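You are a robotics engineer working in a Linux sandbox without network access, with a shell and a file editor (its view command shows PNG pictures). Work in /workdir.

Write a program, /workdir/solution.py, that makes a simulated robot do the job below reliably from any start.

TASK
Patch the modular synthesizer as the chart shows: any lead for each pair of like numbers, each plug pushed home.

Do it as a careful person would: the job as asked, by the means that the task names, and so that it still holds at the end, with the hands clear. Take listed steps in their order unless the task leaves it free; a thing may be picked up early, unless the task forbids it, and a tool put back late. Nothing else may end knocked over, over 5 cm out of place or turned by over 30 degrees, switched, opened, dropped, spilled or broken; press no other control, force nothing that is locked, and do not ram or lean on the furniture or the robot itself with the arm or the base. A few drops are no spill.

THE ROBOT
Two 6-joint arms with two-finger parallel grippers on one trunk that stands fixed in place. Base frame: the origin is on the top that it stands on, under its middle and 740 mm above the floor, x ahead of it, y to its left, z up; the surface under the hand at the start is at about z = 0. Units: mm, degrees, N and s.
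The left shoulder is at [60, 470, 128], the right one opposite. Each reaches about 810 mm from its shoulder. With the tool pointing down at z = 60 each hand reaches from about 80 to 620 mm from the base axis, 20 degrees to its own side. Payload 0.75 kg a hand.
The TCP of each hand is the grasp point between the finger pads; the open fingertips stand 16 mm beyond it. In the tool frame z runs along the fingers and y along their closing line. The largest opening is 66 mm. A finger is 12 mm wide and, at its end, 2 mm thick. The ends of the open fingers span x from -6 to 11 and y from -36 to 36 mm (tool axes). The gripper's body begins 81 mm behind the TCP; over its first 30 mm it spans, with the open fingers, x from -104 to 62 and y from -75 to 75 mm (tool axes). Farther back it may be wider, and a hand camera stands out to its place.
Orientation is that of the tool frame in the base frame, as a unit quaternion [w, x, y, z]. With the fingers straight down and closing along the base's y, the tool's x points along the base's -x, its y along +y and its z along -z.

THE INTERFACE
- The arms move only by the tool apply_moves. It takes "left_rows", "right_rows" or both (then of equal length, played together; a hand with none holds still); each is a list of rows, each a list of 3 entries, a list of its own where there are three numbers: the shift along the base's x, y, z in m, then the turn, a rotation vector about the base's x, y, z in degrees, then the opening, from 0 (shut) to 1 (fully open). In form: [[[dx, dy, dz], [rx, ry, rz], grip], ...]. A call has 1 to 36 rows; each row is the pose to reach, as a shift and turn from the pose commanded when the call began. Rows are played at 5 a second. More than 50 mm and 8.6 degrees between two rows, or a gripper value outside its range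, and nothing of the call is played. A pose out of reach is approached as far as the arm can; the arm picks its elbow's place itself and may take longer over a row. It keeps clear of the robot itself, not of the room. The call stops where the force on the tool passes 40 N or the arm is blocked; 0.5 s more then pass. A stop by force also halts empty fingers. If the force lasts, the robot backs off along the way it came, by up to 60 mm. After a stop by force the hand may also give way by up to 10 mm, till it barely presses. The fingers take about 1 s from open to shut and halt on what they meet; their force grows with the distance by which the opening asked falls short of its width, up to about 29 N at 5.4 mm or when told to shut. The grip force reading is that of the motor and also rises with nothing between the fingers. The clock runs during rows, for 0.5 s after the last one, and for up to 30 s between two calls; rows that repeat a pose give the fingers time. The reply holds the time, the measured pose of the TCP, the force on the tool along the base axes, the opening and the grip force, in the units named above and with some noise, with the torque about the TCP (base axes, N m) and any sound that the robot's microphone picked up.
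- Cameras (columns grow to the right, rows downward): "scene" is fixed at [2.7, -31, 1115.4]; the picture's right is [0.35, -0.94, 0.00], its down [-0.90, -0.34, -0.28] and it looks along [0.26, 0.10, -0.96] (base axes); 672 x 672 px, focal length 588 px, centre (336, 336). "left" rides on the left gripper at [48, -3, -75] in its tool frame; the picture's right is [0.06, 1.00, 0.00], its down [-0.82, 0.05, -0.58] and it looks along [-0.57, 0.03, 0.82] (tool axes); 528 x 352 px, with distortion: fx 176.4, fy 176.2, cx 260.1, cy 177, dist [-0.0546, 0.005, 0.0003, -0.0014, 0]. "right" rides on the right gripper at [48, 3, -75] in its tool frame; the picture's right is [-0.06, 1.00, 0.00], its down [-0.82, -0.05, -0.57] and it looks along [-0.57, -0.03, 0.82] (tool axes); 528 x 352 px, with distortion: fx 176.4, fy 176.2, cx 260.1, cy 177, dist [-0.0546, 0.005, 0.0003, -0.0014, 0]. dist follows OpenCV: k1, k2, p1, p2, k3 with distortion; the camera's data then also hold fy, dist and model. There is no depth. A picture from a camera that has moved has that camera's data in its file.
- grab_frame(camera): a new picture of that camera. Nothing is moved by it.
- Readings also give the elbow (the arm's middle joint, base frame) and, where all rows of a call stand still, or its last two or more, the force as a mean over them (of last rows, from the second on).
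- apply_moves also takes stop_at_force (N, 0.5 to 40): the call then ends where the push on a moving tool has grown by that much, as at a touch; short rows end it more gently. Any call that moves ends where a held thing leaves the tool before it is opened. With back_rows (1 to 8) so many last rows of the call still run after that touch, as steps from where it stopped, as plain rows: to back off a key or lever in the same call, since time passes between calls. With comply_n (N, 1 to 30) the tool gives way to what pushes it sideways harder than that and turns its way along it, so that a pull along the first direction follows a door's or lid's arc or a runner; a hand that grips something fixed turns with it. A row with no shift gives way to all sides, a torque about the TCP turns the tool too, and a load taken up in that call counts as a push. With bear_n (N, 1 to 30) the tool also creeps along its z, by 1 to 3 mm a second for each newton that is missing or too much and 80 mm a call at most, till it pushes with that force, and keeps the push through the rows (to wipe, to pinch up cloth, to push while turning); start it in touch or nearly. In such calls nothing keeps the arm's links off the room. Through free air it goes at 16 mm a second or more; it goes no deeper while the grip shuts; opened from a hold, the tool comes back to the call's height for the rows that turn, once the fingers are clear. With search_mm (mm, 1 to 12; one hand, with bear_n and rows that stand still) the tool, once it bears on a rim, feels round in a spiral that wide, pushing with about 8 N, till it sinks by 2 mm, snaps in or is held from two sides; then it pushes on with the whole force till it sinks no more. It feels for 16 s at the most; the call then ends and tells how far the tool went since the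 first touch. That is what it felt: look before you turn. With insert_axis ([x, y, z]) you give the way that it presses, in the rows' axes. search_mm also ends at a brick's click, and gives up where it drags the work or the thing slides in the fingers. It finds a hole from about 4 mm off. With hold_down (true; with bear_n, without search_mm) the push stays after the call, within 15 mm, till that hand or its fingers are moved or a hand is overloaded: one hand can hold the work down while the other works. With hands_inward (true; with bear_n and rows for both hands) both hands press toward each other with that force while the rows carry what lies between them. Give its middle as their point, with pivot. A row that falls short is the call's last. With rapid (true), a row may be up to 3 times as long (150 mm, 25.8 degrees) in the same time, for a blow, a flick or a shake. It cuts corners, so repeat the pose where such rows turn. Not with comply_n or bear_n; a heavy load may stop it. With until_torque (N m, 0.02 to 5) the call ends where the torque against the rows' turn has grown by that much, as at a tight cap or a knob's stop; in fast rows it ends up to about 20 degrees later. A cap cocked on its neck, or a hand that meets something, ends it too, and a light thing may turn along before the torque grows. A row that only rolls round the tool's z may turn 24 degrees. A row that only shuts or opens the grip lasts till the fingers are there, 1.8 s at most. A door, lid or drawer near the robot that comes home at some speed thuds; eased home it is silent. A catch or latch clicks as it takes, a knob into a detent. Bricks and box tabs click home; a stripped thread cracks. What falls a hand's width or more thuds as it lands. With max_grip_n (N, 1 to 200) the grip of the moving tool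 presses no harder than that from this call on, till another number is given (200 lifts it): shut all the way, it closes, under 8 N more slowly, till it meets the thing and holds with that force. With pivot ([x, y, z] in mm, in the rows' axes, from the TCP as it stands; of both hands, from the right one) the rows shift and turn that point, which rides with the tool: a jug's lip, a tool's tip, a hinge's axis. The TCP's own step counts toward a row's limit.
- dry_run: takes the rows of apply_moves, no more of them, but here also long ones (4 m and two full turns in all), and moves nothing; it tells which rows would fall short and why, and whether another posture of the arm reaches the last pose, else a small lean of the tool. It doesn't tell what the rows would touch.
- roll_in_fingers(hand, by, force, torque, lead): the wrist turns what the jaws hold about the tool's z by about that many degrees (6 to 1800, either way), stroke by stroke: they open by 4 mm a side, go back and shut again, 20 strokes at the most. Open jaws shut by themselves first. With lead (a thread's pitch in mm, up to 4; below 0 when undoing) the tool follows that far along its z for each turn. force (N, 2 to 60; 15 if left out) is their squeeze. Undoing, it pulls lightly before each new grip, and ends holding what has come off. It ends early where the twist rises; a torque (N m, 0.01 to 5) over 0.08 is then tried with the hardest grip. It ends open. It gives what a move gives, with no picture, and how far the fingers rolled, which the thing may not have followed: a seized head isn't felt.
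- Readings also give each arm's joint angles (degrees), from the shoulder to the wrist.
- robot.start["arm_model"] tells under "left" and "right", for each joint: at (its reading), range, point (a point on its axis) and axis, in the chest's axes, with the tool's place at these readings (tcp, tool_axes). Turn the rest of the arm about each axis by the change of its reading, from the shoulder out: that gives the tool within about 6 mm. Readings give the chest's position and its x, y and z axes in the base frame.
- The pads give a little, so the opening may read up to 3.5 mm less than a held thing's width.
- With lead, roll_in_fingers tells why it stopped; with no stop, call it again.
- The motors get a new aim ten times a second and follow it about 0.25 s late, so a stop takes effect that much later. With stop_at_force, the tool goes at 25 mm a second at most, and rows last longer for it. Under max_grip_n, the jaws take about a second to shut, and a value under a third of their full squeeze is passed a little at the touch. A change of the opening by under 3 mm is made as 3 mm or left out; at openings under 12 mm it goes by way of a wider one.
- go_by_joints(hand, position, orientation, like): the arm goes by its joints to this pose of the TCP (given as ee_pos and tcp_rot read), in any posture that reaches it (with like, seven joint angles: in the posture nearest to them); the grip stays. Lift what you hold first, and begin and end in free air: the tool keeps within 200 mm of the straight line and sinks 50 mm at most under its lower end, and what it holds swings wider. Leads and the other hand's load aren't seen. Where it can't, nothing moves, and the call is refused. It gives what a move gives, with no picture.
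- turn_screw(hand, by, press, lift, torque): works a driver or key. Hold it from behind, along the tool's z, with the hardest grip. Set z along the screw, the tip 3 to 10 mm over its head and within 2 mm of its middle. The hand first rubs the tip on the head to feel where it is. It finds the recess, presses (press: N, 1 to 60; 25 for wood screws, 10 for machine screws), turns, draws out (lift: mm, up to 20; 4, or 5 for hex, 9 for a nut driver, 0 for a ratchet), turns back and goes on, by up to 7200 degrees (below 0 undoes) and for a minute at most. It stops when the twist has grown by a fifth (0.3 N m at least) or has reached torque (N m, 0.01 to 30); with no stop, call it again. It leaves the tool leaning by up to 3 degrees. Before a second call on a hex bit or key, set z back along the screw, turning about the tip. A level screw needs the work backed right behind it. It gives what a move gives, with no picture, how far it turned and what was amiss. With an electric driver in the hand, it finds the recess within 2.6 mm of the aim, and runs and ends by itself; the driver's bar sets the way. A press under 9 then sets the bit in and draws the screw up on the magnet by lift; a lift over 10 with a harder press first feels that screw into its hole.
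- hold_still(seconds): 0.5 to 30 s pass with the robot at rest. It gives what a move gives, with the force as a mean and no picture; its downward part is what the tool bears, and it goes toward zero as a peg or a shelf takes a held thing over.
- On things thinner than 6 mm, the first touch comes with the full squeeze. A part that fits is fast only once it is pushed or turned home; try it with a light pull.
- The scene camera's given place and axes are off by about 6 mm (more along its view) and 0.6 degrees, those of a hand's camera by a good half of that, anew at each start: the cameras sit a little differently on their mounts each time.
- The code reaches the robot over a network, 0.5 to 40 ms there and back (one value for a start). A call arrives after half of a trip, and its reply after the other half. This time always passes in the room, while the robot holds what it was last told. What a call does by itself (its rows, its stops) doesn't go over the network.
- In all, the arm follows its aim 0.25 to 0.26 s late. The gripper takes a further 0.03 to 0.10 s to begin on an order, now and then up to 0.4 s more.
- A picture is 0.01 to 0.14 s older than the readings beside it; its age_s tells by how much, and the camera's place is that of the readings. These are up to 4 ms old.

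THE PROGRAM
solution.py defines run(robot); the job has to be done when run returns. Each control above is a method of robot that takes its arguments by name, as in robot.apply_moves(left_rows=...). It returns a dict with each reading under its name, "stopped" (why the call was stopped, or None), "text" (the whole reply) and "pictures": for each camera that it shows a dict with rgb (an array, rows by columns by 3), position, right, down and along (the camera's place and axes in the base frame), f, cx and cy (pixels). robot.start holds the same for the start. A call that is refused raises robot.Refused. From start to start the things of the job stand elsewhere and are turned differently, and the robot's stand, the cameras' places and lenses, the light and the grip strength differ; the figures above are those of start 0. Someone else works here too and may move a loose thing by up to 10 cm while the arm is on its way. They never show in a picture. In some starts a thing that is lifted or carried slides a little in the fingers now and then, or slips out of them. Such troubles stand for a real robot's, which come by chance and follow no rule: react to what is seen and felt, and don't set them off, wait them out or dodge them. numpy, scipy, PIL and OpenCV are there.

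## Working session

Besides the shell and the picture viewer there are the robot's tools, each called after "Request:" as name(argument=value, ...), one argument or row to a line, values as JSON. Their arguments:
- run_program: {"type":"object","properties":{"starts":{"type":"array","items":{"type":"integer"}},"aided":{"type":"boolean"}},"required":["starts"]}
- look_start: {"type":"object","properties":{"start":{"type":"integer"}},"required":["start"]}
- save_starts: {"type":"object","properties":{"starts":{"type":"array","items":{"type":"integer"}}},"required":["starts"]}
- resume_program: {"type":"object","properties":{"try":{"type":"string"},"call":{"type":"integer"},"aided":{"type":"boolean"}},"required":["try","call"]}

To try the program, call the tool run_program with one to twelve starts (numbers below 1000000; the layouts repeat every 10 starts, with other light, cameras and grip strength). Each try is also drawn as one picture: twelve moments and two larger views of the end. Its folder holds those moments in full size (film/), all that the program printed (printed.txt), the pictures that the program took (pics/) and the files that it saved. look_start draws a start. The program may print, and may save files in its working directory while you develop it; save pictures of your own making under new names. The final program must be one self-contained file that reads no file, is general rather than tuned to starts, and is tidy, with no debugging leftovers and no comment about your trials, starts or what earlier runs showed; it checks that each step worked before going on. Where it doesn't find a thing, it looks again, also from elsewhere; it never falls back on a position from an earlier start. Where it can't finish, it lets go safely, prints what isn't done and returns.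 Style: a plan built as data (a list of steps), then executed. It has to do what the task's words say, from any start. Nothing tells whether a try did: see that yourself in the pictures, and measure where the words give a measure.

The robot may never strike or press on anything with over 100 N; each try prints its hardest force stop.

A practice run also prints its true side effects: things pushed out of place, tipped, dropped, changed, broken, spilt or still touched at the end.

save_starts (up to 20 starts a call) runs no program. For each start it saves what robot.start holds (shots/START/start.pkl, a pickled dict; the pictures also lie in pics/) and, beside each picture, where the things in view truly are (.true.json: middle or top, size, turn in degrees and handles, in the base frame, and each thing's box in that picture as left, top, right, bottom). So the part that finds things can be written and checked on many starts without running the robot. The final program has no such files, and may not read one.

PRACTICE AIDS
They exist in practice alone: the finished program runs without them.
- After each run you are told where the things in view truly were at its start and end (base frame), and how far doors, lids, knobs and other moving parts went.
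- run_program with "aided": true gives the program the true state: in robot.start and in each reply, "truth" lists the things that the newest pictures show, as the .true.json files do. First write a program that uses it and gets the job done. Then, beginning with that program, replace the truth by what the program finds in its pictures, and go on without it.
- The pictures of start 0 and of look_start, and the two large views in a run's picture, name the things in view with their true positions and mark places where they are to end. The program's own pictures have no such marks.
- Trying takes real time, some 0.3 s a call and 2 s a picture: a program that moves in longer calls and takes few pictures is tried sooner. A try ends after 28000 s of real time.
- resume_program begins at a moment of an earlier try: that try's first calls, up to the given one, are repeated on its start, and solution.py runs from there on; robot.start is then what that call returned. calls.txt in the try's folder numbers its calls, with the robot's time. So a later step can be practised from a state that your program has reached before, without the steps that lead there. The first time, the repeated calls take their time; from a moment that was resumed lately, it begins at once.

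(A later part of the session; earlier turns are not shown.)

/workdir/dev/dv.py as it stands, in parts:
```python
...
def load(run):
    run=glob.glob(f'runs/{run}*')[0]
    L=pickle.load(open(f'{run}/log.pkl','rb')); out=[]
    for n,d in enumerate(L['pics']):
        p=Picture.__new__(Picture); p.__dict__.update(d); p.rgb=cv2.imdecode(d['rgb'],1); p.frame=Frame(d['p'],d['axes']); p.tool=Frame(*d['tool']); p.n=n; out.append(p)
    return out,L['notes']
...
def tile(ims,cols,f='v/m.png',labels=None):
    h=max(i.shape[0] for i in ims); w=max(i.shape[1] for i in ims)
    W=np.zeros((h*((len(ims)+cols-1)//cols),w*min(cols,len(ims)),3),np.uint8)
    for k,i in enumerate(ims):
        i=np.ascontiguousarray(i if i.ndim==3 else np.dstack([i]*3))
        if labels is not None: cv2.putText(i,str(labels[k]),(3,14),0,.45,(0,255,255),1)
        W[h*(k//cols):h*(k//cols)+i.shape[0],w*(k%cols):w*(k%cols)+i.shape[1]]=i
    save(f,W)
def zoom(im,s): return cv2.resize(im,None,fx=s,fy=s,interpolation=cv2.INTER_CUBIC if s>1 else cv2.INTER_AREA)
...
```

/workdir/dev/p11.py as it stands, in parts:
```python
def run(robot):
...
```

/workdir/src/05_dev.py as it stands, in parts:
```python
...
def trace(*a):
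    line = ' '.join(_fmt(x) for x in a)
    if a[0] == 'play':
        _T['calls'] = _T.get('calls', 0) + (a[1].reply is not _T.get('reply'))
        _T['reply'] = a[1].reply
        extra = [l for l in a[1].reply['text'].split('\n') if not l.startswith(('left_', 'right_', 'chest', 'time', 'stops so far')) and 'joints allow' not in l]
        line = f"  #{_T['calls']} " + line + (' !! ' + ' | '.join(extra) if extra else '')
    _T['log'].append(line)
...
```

Request:
run_program(
  starts=[0,1,3,6],
  aided=true,
)

```text
start 0: the program ran to its end; ended at 752 s after 622 calls; force stops 0; side effects: wj white lead is still touched; picture: runs/034_start0/film.png
truly, at the start (base frame, mm): red patch lead middle [206.0, 391.0, 4.0]; red plug middle [173.0, 282.0, 5.0], turned 168.0 degrees; red plug middle [206.0, 285.0, 5.0], turned 167.0 degrees; orange patch lead middle [245.0, 397.0, 2.0]; orange plug middle [247.0, 290.0, 5.0], turned 39.0 degrees; orange plug middle [277.0, 289.0, 5.0], turned -178.0 degrees; yellow patch lead middle [315.0, 416.0, 2.0]; yellow plug middle [311.0, 306.0, 5.0], turned 21.0 degrees; yellow plug middle [343.0, 310.0, 5.0], turned 36.0 degrees; green patch lead middle [374.0, 411.0, 2.0]; green plug middle [371.0, 301.0, 5.0], turned 160.0 degrees; green plug middle [404.0, 305.0, 5.0], turned 172.0 degrees; blue patch lead middle [512.0, 447.0, 2.0]; blue plug middle [474.0, 344.0, 5.0], turned 74.0 degrees; blue plug middle [507.0, 337.0, 5.0], turned 14.0 degrees; purple patch lead middle [209.0, -331.0, 2.0]
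truly, at the end (base frame, mm): red patch lead middle [299.0, 83.0, 99.0]; red plug middle [234.0, 66.0, 61.0], turned -166.0 degrees; red plug middle [247.0, 36.0, 61.0], turned -109.0 degrees; orange patch lead middle [353.0, -45.0, 94.0]; orange plug middle [284.0, -52.0, 61.0], turned -172.0 degrees; orange plug middle [296.0, -82.0, 61.0], turned -108.0 degrees; yellow patch lead middle [269.0, 157.0, 99.0]; yellow plug middle [197.0, 155.0, 61.0], turned -157.0 degrees; green patch lead middle [261.0, 117.0, 104.0]; green plug middle [210.0, 125.0, 61.0], turned -159.0 degrees; green plug middle [185.0, 80.0, 61.0], turned -86.0 degrees; blue patch lead middle [512.0, 447.0, 2.0]; blue plug middle [474.0, 344.0, 5.0], turned 74.0 degrees; blue plug middle [507.0, 337.0, 5.0], turned 14.0 degrees; purple patch lead middle [330.0, 10.0, 101.0]; purple plug middle [272.0, -23.0, 63.0], turned 18.0 degrees
no plug is seen hanging

start 1: the program ran to its end; ended at 201 s after 166 calls; force stops 0; side effects: wj purple lead is still touched; picture: runs/034_start1/film.png
truly, at the start (base frame, mm): red patch lead middle [284.0, 354.0, -1.0]; red plug middle [252.0, 249.0, 2.0], turned 145.0 degrees; red plug middle [285.0, 244.0, 2.0], turned 15.0 degrees; orange patch lead middle [352.0, 374.0, -1.0]; orange plug middle [327.0, 266.0, 2.0], turned 10.0 degrees; orange plug middle [360.0, 264.0, 2.0], turned 25.0 degrees; yellow patch lead middle [398.0, 331.0, -1.0]; yellow plug middle [390.0, 221.0, 2.0], turned 19.0 degrees; yellow plug middle [423.0, 223.0, 2.0], turned 34.0 degrees; green patch lead middle [485.0, 343.0, -1.0]; green plug middle [462.0, 235.0, 2.0], turned 155.0 degrees; green plug middle [495.0, 233.0, 2.0], turned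 158.0 degrees; blue patch lead middle [601.0, 336.0, -1.0]; blue plug middle [573.0, 230.0, 2.0], turned 80.0 degrees; blue plug middle [605.0, 226.0, 2.0], turned 19.0 degrees; purple patch lead middle [261.0, -398.0, 0.0]
truly, at the end (base frame, mm): red patch lead middle [336.0, 15.0, 93.0]; red plug middle [275.0, 40.0, 58.0], turned 148.0 degrees; red plug middle [266.0, 10.0, 57.0], turned -130.0 degrees; orange patch lead middle [352.0, 374.0, -1.0]; orange plug middle [327.0, 266.0, 2.0], turned 10.0 degrees; orange plug middle [360.0, 264.0, 2.0], turned 25.0 degrees; yellow patch lead middle [398.0, 331.0, -1.0]; yellow plug middle [390.0, 221.0, 2.0], turned 19.0 degrees; yellow plug middle [423.0, 223.0, 2.0], turned 34.0 degrees; green patch lead middle [485.0, 343.0, -1.0]; green plug middle [462.0, 235.0, 2.0], turned 155.0 degrees; green plug middle [495.0, 233.0, 2.0], turned 158.0 degrees; blue patch lead middle [601.0, 336.0, -1.0]; blue plug middle [573.0, 230.0, 2.0], turned 80.0 degrees; blue plug middle [605.0, 226.0, 2.0], turned 19.0 degrees; purple patch lead middle [253.0, -200.0, 110.0]
the right arm does not reach

start 3: the program ran to its end; ended at 325 s after 244 calls; force stops 0; side effects: wj purple lead is still touched; wj purple lead does not stay where it was left; picture: runs/034_start3/film.png
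truly, at the start (base frame, mm): red patch lead middle [154.0, 302.0, -3.0]; red plug middle [82.0, 218.0, 0.0], turned 121.0 degrees; red plug middle [110.0, 200.0, 0.0], turned -9.0 degrees; orange patch lead middle [278.0, 376.0, -3.0]; orange plug middle [273.0, 266.0, 0.0], turned 21.0 degrees; orange plug middle [306.0, 269.0, 0.0], turned 35.0 degrees; yellow patch lead middle [373.0, 409.0, -3.0]; yellow plug middle [348.0, 301.0, 0.0], turned 11.0 degrees; yellow plug middle [381.0, 299.0, 0.0], turned 25.0 degrees; green patch lead middle [435.0, 364.0, -3.0]; green plug middle [422.0, 255.0, 0.0], turned 161.0 degrees; green plug middle [455.0, 256.0, 0.0], turned 163.0 degrees; blue patch lead middle [523.0, 398.0, -3.0]; blue plug middle [489.0, 293.0, 0.0], turned 77.0 degrees; blue plug middle [522.0, 288.0, 0.0], turned 17.0 degrees; purple patch lead middle [104.0, -288.0, -3.0]
truly, at the end (base frame, mm): red patch lead middle [339.0, 46.0, 94.0]; red plug middle [280.0, 80.0, 56.0], turned 147.0 degrees; red plug middle [270.0, 50.0, 56.0], turned -149.0 degrees; orange patch lead middle [318.0, -15.0, 102.0]; orange plug middle [259.0, 19.0, 56.0], turned 155.0 degrees; orange plug middle [249.0, -11.0, 56.0], turned -140.0 degrees; yellow patch lead middle [373.0, 409.0, -3.0]; green patch lead middle [435.0, 364.0, -3.0]; green plug middle [455.0, 256.0, 0.0], turned 163.0 degrees; blue patch lead middle [523.0, 398.0, -3.0]; blue plug middle [489.0, 293.0, 0.0], turned 77.0 degrees; blue plug middle [522.0, 288.0, 0.0], turned 17.0 degrees; purple patch lead middle [154.0, 64.0, 337.0]; purple plug middle [131.0, 34.0, 153.0], turned 135.0 degrees; purple plug middle [132.0, 107.0, 446.0], turned -70.0 degrees; pink patch lead middle [236.0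, -338.0, -3.0]
no plug is seen hanging

start 6: the program ran to its end; ended at 262 s after 199 calls; force stops 0; side effects: wj orange lead is still touched; wj orange lead is still touched; picture: runs/034_start6/film.png
truly, at the start (base frame, mm): red patch lead middle [136.0, 235.0, -1.0]; red plug middle [103.0, 130.0, 2.0], turned 144.0 degrees; red plug middle [136.0, 125.0, 2.0], turned 14.0 degrees; orange patch lead middle [284.0, 380.0, -1.0]; orange plug middle [247.0, 276.0, 2.0], turned 4.0 degrees; orange plug middle [279.0, 270.0, 2.0], turned 18.0 degrees; yellow patch lead middle [340.0, 403.0, -1.0]; yellow plug middle [322.0, 294.0, 2.0], turned 14.0 degrees; yellow plug middle [355.0, 294.0, 2.0], turned 29.0 degrees; green patch lead middle [399.0, 391.0, -1.0]; green plug middle [389.0, 281.0, 2.0], turned 161.0 degrees; green plug middle [422.0, 283.0, 2.0], turned 165.0 degrees; blue patch lead middle [466.0, 437.0, -1.0]; blue plug middle [470.0, 327.0, 2.0], turned 97.0 degrees; blue plug middle [503.0, 333.0, 2.0], turned 36.0 degrees; purple patch lead middle [187.0, -247.0, -1.0]
truly, at the end (base frame, mm): red patch lead middle [373.0, 82.0, 98.0]; red plug middle [307.0, 92.0, 58.0], turned 177.0 degrees; red plug middle [306.0, 60.0, 58.0], turned -130.0 degrees; orange patch lead middle [161.0, 51.0, 338.0]; orange plug middle [172.0, 56.0, 147.0], turned -37.0 degrees; orange plug middle [142.0, 90.0, 445.0], turned 116.0 degrees; yellow patch lead middle [340.0, 403.0, -1.0]; green patch lead middle [399.0, 391.0, -1.0]; green plug middle [389.0, 281.0, 2.0], turned 161.0 degrees; green plug middle [422.0, 283.0, 2.0], turned 165.0 degrees; blue patch lead middle [466.0, 437.0, -1.0]; blue plug middle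 [470.0, 327.0, 2.0], turned 97.0 degrees; blue plug middle [503.0, 333.0, 2.0], turned 36.0 degrees; purple patch lead middle [187.0, -247.0, -1.0]; purple plug middle [155.0, -142.0, 2.0], turned 18.0 degrees; purple plug middle [188.0, -137.0, 2.0], turned 37.0 degrees
the hanging plug was not caught
```

```bash
cd /workdir; cat > tl.sh <<'E'
#!/bin/bash
# tl.sh RUN pattern [width]: compact trace lines
grep -E "$2" /workdir/runs/$1*/trace.txt | tr -d '[],' | sed -E 's/([0-9]\.[0-9])[0-9] /\1 /g' | cut -c1-${3:-130}
E
chmod +x tl.sh; ./tl.sh 034_start0 '^(peck|seated|hangs|servo|SNAP.*done|SETB|no route|jack)' | tr '\n' '|' | sed 's/SNAP/\nSNAP/g'
```

```text
hangs -8.6 -9.8 -5.5 2.0 1.3 0.2 T red 1 -1 -3 z147 tilt 2/2|servo -0.5 0.2 -1.3 0.3 T red 1 -1 -3 z147 tilt 2/3|jack -0.6 -0.4 0.0|peck 0.0 0.0 1.8 0.5 -4.6 -0.7 0.6 4.6|seated 3 0.7 0.1 -0.4 13.0 T red 1 0 -2 z61 tilt 2/2|jack 0.2 0.4 0.0|peck 0.0 0.0 0.4 0.2 -5.0 -0.1 -2.8 6.1|seated 4 0.7 -0.1 0.3 12.2 T red 0 -1 -2 z61 tilt 1/1|
SNAP 127 done|hangs -6.9 3.3 -1.1 0.5 -2.7 0.4 |servo -0.6 0.5 0.7 0.5 |jack 0.3 -0.0 0.0|peck 0.0 0.0 -0.2 0.4 -4.5 -1.0 -1.8 4.3|seated 6 0.6 -0.3 0.6 14.5 |jack -0.2 -0.3 0.0|peck 0.0 0.0 -0.2 -0.0 -4.7 -2.3 3.6 4.8|seated 5 0.7 0.1 -0.4 12.3 |
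SNAP 200 done|hangs -9.8 -6.9 -5.6 2.3 2.5 0.1 T ora 1 -1 -2 z148 tilt 2/3|servo 0.0 -0.1 0.6 0.2 T ora 1 -1 -2 z148 tilt 2/3|jack 0.1 0.0 0.0|peck 0.0 0.0 0.3 -0.2 -4.8 -0.5 -1.8 5.1|seated 8 0.6 -0.3 0.7 12.6 T ora 1 -1 -2 z61 tilt 2/1|jack -0.3 -0.3 0.0|peck 0.0 0.0 -0.8 -1.3 -0.6 -0.5 1.9 7.8|peck 1.5 0.0 0.5 -1.5 -0.1 -2.5 8.1 4.5|peck 0.5 0.5 -0.2 -0.4 -0.5 -0.8 -4.6 6.2|peck 2.0 0.0 2.5 0.0 -4.4 -1.0 -2.4 4.4|seated 7 0.7 0.1 -0.4 13.0 T ora 1 0 -2 z61 tilt 1/2|
SNAP 333 done|hangs -9.0 -6.2 -2.5 1.4 1.4 0.3 T yel 1 -1 -3 z150 tilt 2/2|servo 1.3 0.0 0.3 0.3 T yel 1 -1 -3 z150 tilt 2/2|jack -0.5 -0.3 0.0|peck 0.0 0.0 1.1 0.3 -4.7 -0.7 0.4 5.1|seated 0 0.4 0.1 -0.5 12.1 T yel -1 -1 -2 z61 tilt 2/1|jack -0.1 0.4 0.0|peck 0.0 0.0 0.7 0.4 -1.7 -1.2 -8.3 6.5|peck 3.0 0.0 2.6 -0.6 -0.3 -1.5 -7.8 6.4|peck -1.0 0.0 -0.2 -0.1 -4.6 -0.5 -1.6 2.9|seated 2 0.7 0.0 -0.1 12.7 T yel 0 -1 -2 z61 tilt 1/0|
SNAP 431 done|hangs 1.0 -3.8 -5.3 0.5 2.4 0.0 T gre 0 -1 -2 z148 tilt 2/2|servo 1.4 0.3 1.0 0.1 T gre 0 -1 -2 z148 tilt 2/2|jack -0.6 -0.3 0.0|peck 0.0 0.0 1.7 0.2 -4.7 -0.2 2.2 4.7|seated 1 0.5 0.1 -0.3 13.2 T gre 0 -2 -3 z61 tilt 2/3|jack -0.1 0.2 0.0|peck 0.0 0.0 0.1 -0.0 -4.6 -0.7 -4.7 4.8|seated 12 0.5 -0.0 0.0 12.2 T gre 1 -2 -2 z61 tilt 1/0|
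SNAP 506 done|hangs -3.4 2.3 2.5 1.8 -3.5 1.4 |servo -1.1 0.6 0.9 2.0 |hangs -3.1 2.7 1.5 0.4 -2.6 1.5 |servo -0.1 1.0 -0.5 1.9 |hangs -2.9 3.2 -0.8 1.3 -3.2 0.1 |servo -1.3 -0.5 0.5 0.1 |jack 0.1 -0.1 0.0|peck 0.0 0.0 1.3 -0.0 -4.8 2.1 -0.5 4.1|seated 9 0.5 -0.2 0.4 12.2 |jack 0.0 -0.2 0.0|peck 0.0 0.0 -0.0 0.1 -6.3 -0.6 3.2 5.3|seated 15 0.4 0.1 -0.4 11.7 |
SNAP 598 done|hangs -7.2 28.1 25.3 -2.4 -0.0 21.6 |SETBACK no plug is seen hanging|
```

View /workdir/runs/034_start0/film.png

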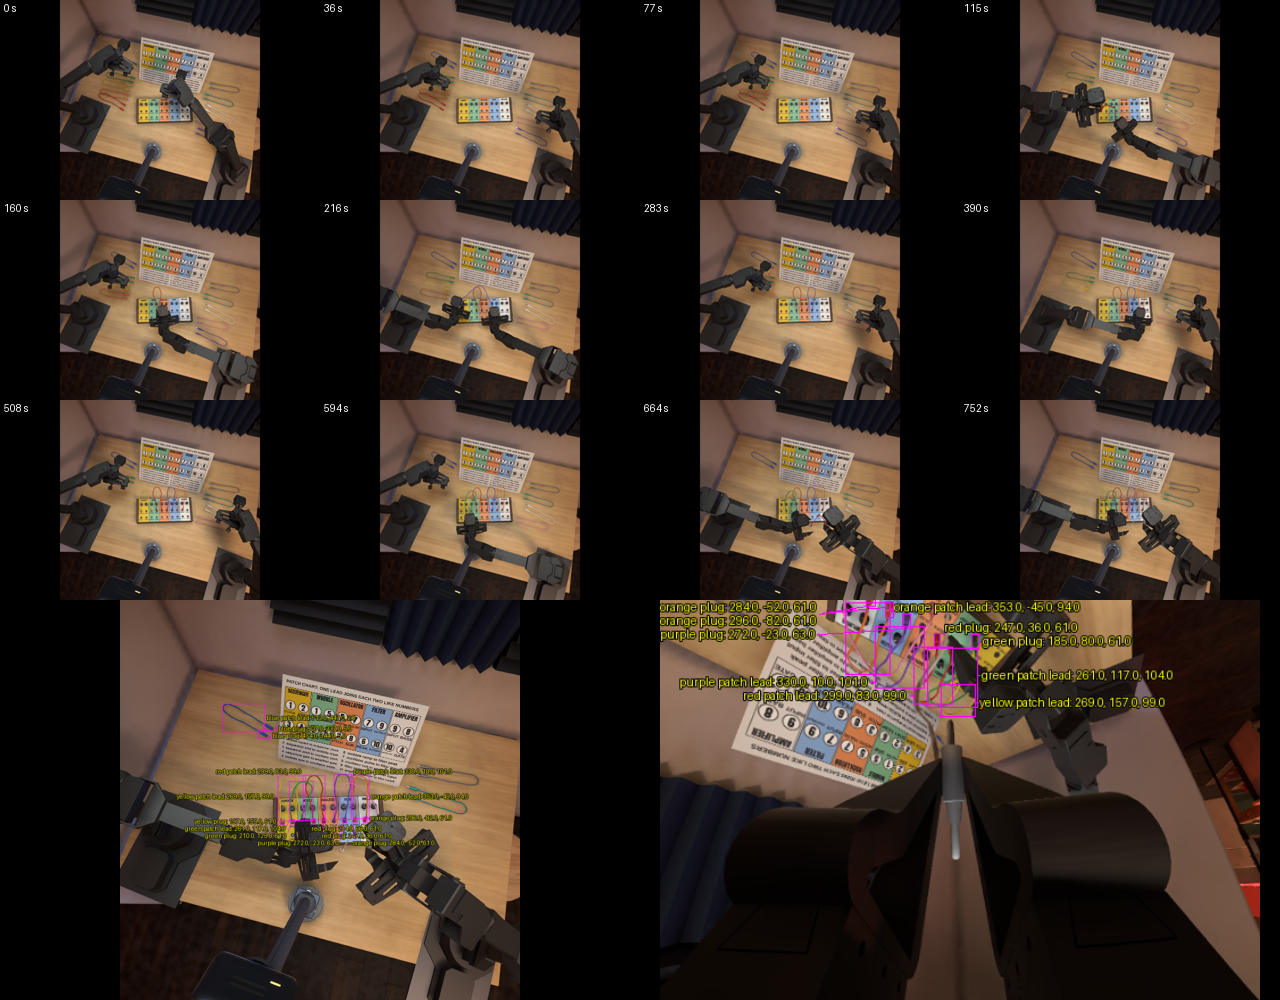

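```bash
cd /workdir && ./tl.sh 034_start0 '^(push|seated)' 52 | awk '{printf "%s|", $0} /^seated/{print ""}' | sed 's/None//g; s/push//g; s/ T [a-z]*[^|]*//g'; for s in 1 3 6; do echo == $s; ./tl.sh 034_start$s '^(peck|seated|hangs|servo|SNAP.*done|SETB|no route)' 200| tr '\n' '|' | sed 's/SNAP/\nSNAP/g'; done
```

```text
 12 1.5 0.6 -8.8 2.1 -1.5 7.8 | 20 1.2 0.5 -14.3 -0.7 -1.1 17.7 snap|seated 3 0.7 0.1 -0.4 13.0|
 12 0.0 0.1 -9.4 0.6 -0.6 12.2 | 20 -1.2 -0.3 -19.1 -0.1 1.3 19.1 snap|seated 4 0.7 -0.1 0.3 12.2|
 12 -1.2 0.3 -7.7 -0.8 -0.0 13.2  | 20 -1.2 0.3 -7.7 1.2 0.3 22.0  | 26 -1.1 0.3 -7.9 -0.0 -0.3 28.6  | 30 -3.7 -0.2 -20.5 3.6 7.4 25.0  | 33 -3.3 0.0 -20.5 -2.4 -4.2 35.8  | 35 -3.3 0.1 -20.6 0.5 -0.1 38.3  | 35 -3.3 0.1 -20.6 0.4 -0.2 38.1  |seated 6 0.6 -0.3 0.6 14.5 |
 12 -0.7 0.4 -9.6 0.5 -0.7 10.6  | 20 -0.7 0.2 -14.6 -1.0 0.5 19.8 snap |seated 5 0.7 0.1 -0.4 12.3 |
 12 -0.8 -0.4 -8.7 1.7 3.7 9.0 | 20 -0.7 -0.4 -10.9 -1.1 -1.7 21.3 | 26 -1.6 -0.8 -16.1 0.4 2.2 24.6 snap|seated 8 0.6 -0.3 0.7 12.6|
 12 2.4 0.3 -9.8 -0.0 1.3 10.2 | 20 2.4 0.5 -15.0 -1.7 0.9 20.4 snap|seated 7 0.7 0.1 -0.4 13.0|
 12 -0.0 0.4 -8.7 2.4 -3.6 7.0 | 20 -0.3 0.4 -11.6 0.0 0.3 19.6 | 26 0.1 0.6 -15.7 2.1 -1.4 21.7 snap|seated 0 0.4 0.1 -0.5 12.1|
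 12 -0.5 -0.2 -10.3 1.2 3.4 10.0 | 20 -1.9 -0.3 -16.1 -0.1 2.7 20.7 snap|seated 2 0.7 0.0 -0.1 12.7|
 12 1.4 -0.2 -8.5 1.9 -2.3 7.1 | 20 1.4 -0.0 -10.9 -0.7 1.2 18.3 | 26 0.7 0.1 -15.1 1.1 -1.8 21.5 snap|seated 1 0.5 0.1 -0.3 13.2|
 12 -0.1 -0.4 -9.8 0.2 1.7 11.6 | 20 -0.3 -0.3 -14.8 -0.6 0.1 20.7 snap|seated 12 0.5 -0.0 0.0 12.2|
 12 -0.4 0.0 -9.2 2.0 3.4 9.2  | 20 -0.7 -0.0 -13.1 3.8 3.6 17.8  | 26 -1.3 -0.3 -18.7 2.6 4.4 19.9 snap |seated 9 0.5 -0.2 0.4 12.2 |
 12 0.0 0.1 -10.2 -0.0 0.9 11.3  | 20 0.1 0.3 -14.7 0.6 -2.6 19.7 snap |seated 15 0.4 0.1 -0.4 11.7 |
== 1
hangs -0.5 -2.9 2.3 -1.9 2.6 0.3 T red -9 2 -2 z151 tilt 2/3|servo -0.3 -0.3 -0.0 0.4 T red -9 2 -2 z151 tilt 2/3|peck 0.0 0.0 -0.1 0.7 -1.6 0.1 -0.2 7.6|peck 3.0 0.0 3.0 -0.7 -0.5 -2.5 5.6 8.4|peck 1.5 0.0 0.8 -0.1 -5.7 -0.4 2.3 3.3|seated 3 0.5 -0.2 -0.6 12.4 T red -11 1 0 z58 tilt 1/1|peck 0.0 0.0 -1.6 0.0 -5.6 -0.8 -4.2 3.3|seated 4 0.6 0.0 0.2 12.6 T red -10 1 -2 z57 tilt 1/0|
SNAP 151 done|no route right 159.0 -220.2 160.1 10.4 0.0 -0.1 270.0 -250.0 380.0 50.0 0.0 0.0 185.0 -165.0 460.2 60.0 28.0 0.0 136.6 -99.1 460.2 60.0 35.0 0.0|SETBACK the right arm does not reach|== 3
hangs -9.8 -5.8 -0.8 -2.7 1.7 1.3 T red 1 1 -2 z146 tilt 2/3|servo -2.0 -1.2 1.1 1.9 T red 1 1 -1 z146 tilt 2/3|hangs -10.6 -5.6 -2.8 0.2 2.8 0.2 T red 2 2 -1 z145 tilt 2/3|servo -1.3 0.4 -0.6 0.3 T red 2 2 -1 z145 tilt 2/3|peck 0.0 0.0 1.9 -0.3 -5.0 -2.1 1.7 5.1|seated 3 0.7 0.0 0.0 13.2 T red 2 1 -1 z56 tilt 1/0|peck 0.0 0.0 0.2 0.0 -4.6 -2.2 -8.3 4.9|seated 4 0.6 -0.0 -0.0 12.6 T red 1 2 0 z56 tilt 2/1|
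SNAP 134 done|hangs -4.5 -3.1 -1.7 -0.4 1.2 0.6 T ora 2 1 0 z147 tilt 2/1|servo 0.1 1.6 -0.6 0.7 T ora 2 1 0 z147 tilt 2/2|peck 0.0 0.0 0.6 0.2 -4.6 -0.3 -3.2 4.4|seated 6 0.7 0.0 0.3 13.0 T ora 1 2 -1 z56 tilt 2/2|peck 0.0 0.0 0.8 0.0 -5.3 -0.1 3.9 4.7|seated 5 0.6 -0.1 -0.2 12.5 T ora 1 1 0 z56 tilt 1/1|
SNAP 207 done|hangs -4.7 -0.0 -11.1 1.9 -1.3 1.2 |servo 0.6 1.6 1.8 1.2 |SETBACK no plug is seen hanging|== 6
hangs -4.7 -4.0 0.1 -0.1 1.8 0.5 T red 4 -1 -2 z150 tilt 2/2|servo 0.4 -0.6 -0.6 0.5 T red 4 -1 -2 z150 tilt 2/2|peck 0.0 0.0 1.1 0.3 -5.1 0.1 2.4 3.9|seated 3 0.8 -0.0 -0.3 12.8 T red 4 -4 -2 z58 tilt 1/1|peck 0.0 0.0 0.1 0.8 -1.4 -1.7 -9.0 6.3|peck 2.5 0.0 2.4 0.2 -0.5 -1.8 -2.4 8.1|peck 0.5 -0.5 -0.8 0.3 -4.5 -0.7 -1.7 5.0|seated 4 0.6 0.0 -0.2 11.2 T red 3 -3 0 z58 tilt 1/1|
SNAP 154 done|hangs -4.4 8.1 -1.8 1.6 2.7 0.7 T ora 2 1 -2 z148 tilt 4/3|servo -2.1 -1.3 -0.1 3.9 T ora 10 0 -3 z149 tilt 2/2|hangs 5.9 61.0 -18.1 9.9 6.8 7.2 |hangs -4.1 -26.8 4.4 -5.9 -1.2 1.1 |hangs 6.2 28.7 -10.4 7.8 3.1 3.5 |servo 0.2 -0.6 -1.2 6.8 T ora 1 -10 1 z147 tilt 2/6|SETBACK the hanging plug was not caught|
```

```bash
cd /workdir && cat > dev/last.py <<'E'
import sys; sys.path.insert(0,'dev')
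from dv import *
# last.py mode cols scale who n run...
mode,cols,sc,who,n=sys.argv[1],int(sys.argv[2]),float(sys.argv[3]),sys.argv[4],int(sys.argv[5]); ims=[];lab=[]
os.path.exists("v/m.png") and os.remove("v/m.png")
crop={'f':np.s_[:,:],'h':np.s_[:230,70:450],'c':np.s_[60:210,185:335]}[mode]
for r in sys.argv[6:]:
    for p in [p for p in load(r)[0] if who in ('any',p.who)][-n:]:
        ims.append(zoom(p.rgb[crop][::-1,::-1],sc)); lab.append(f'{r[4:]} {p.n} {p.who}')
tile(ims,cols,labels=lab)
E
python3 dev/last.py h 3 1.1 see 3 034_start0 034_start3 034_start6
```

```text
(no output)
```

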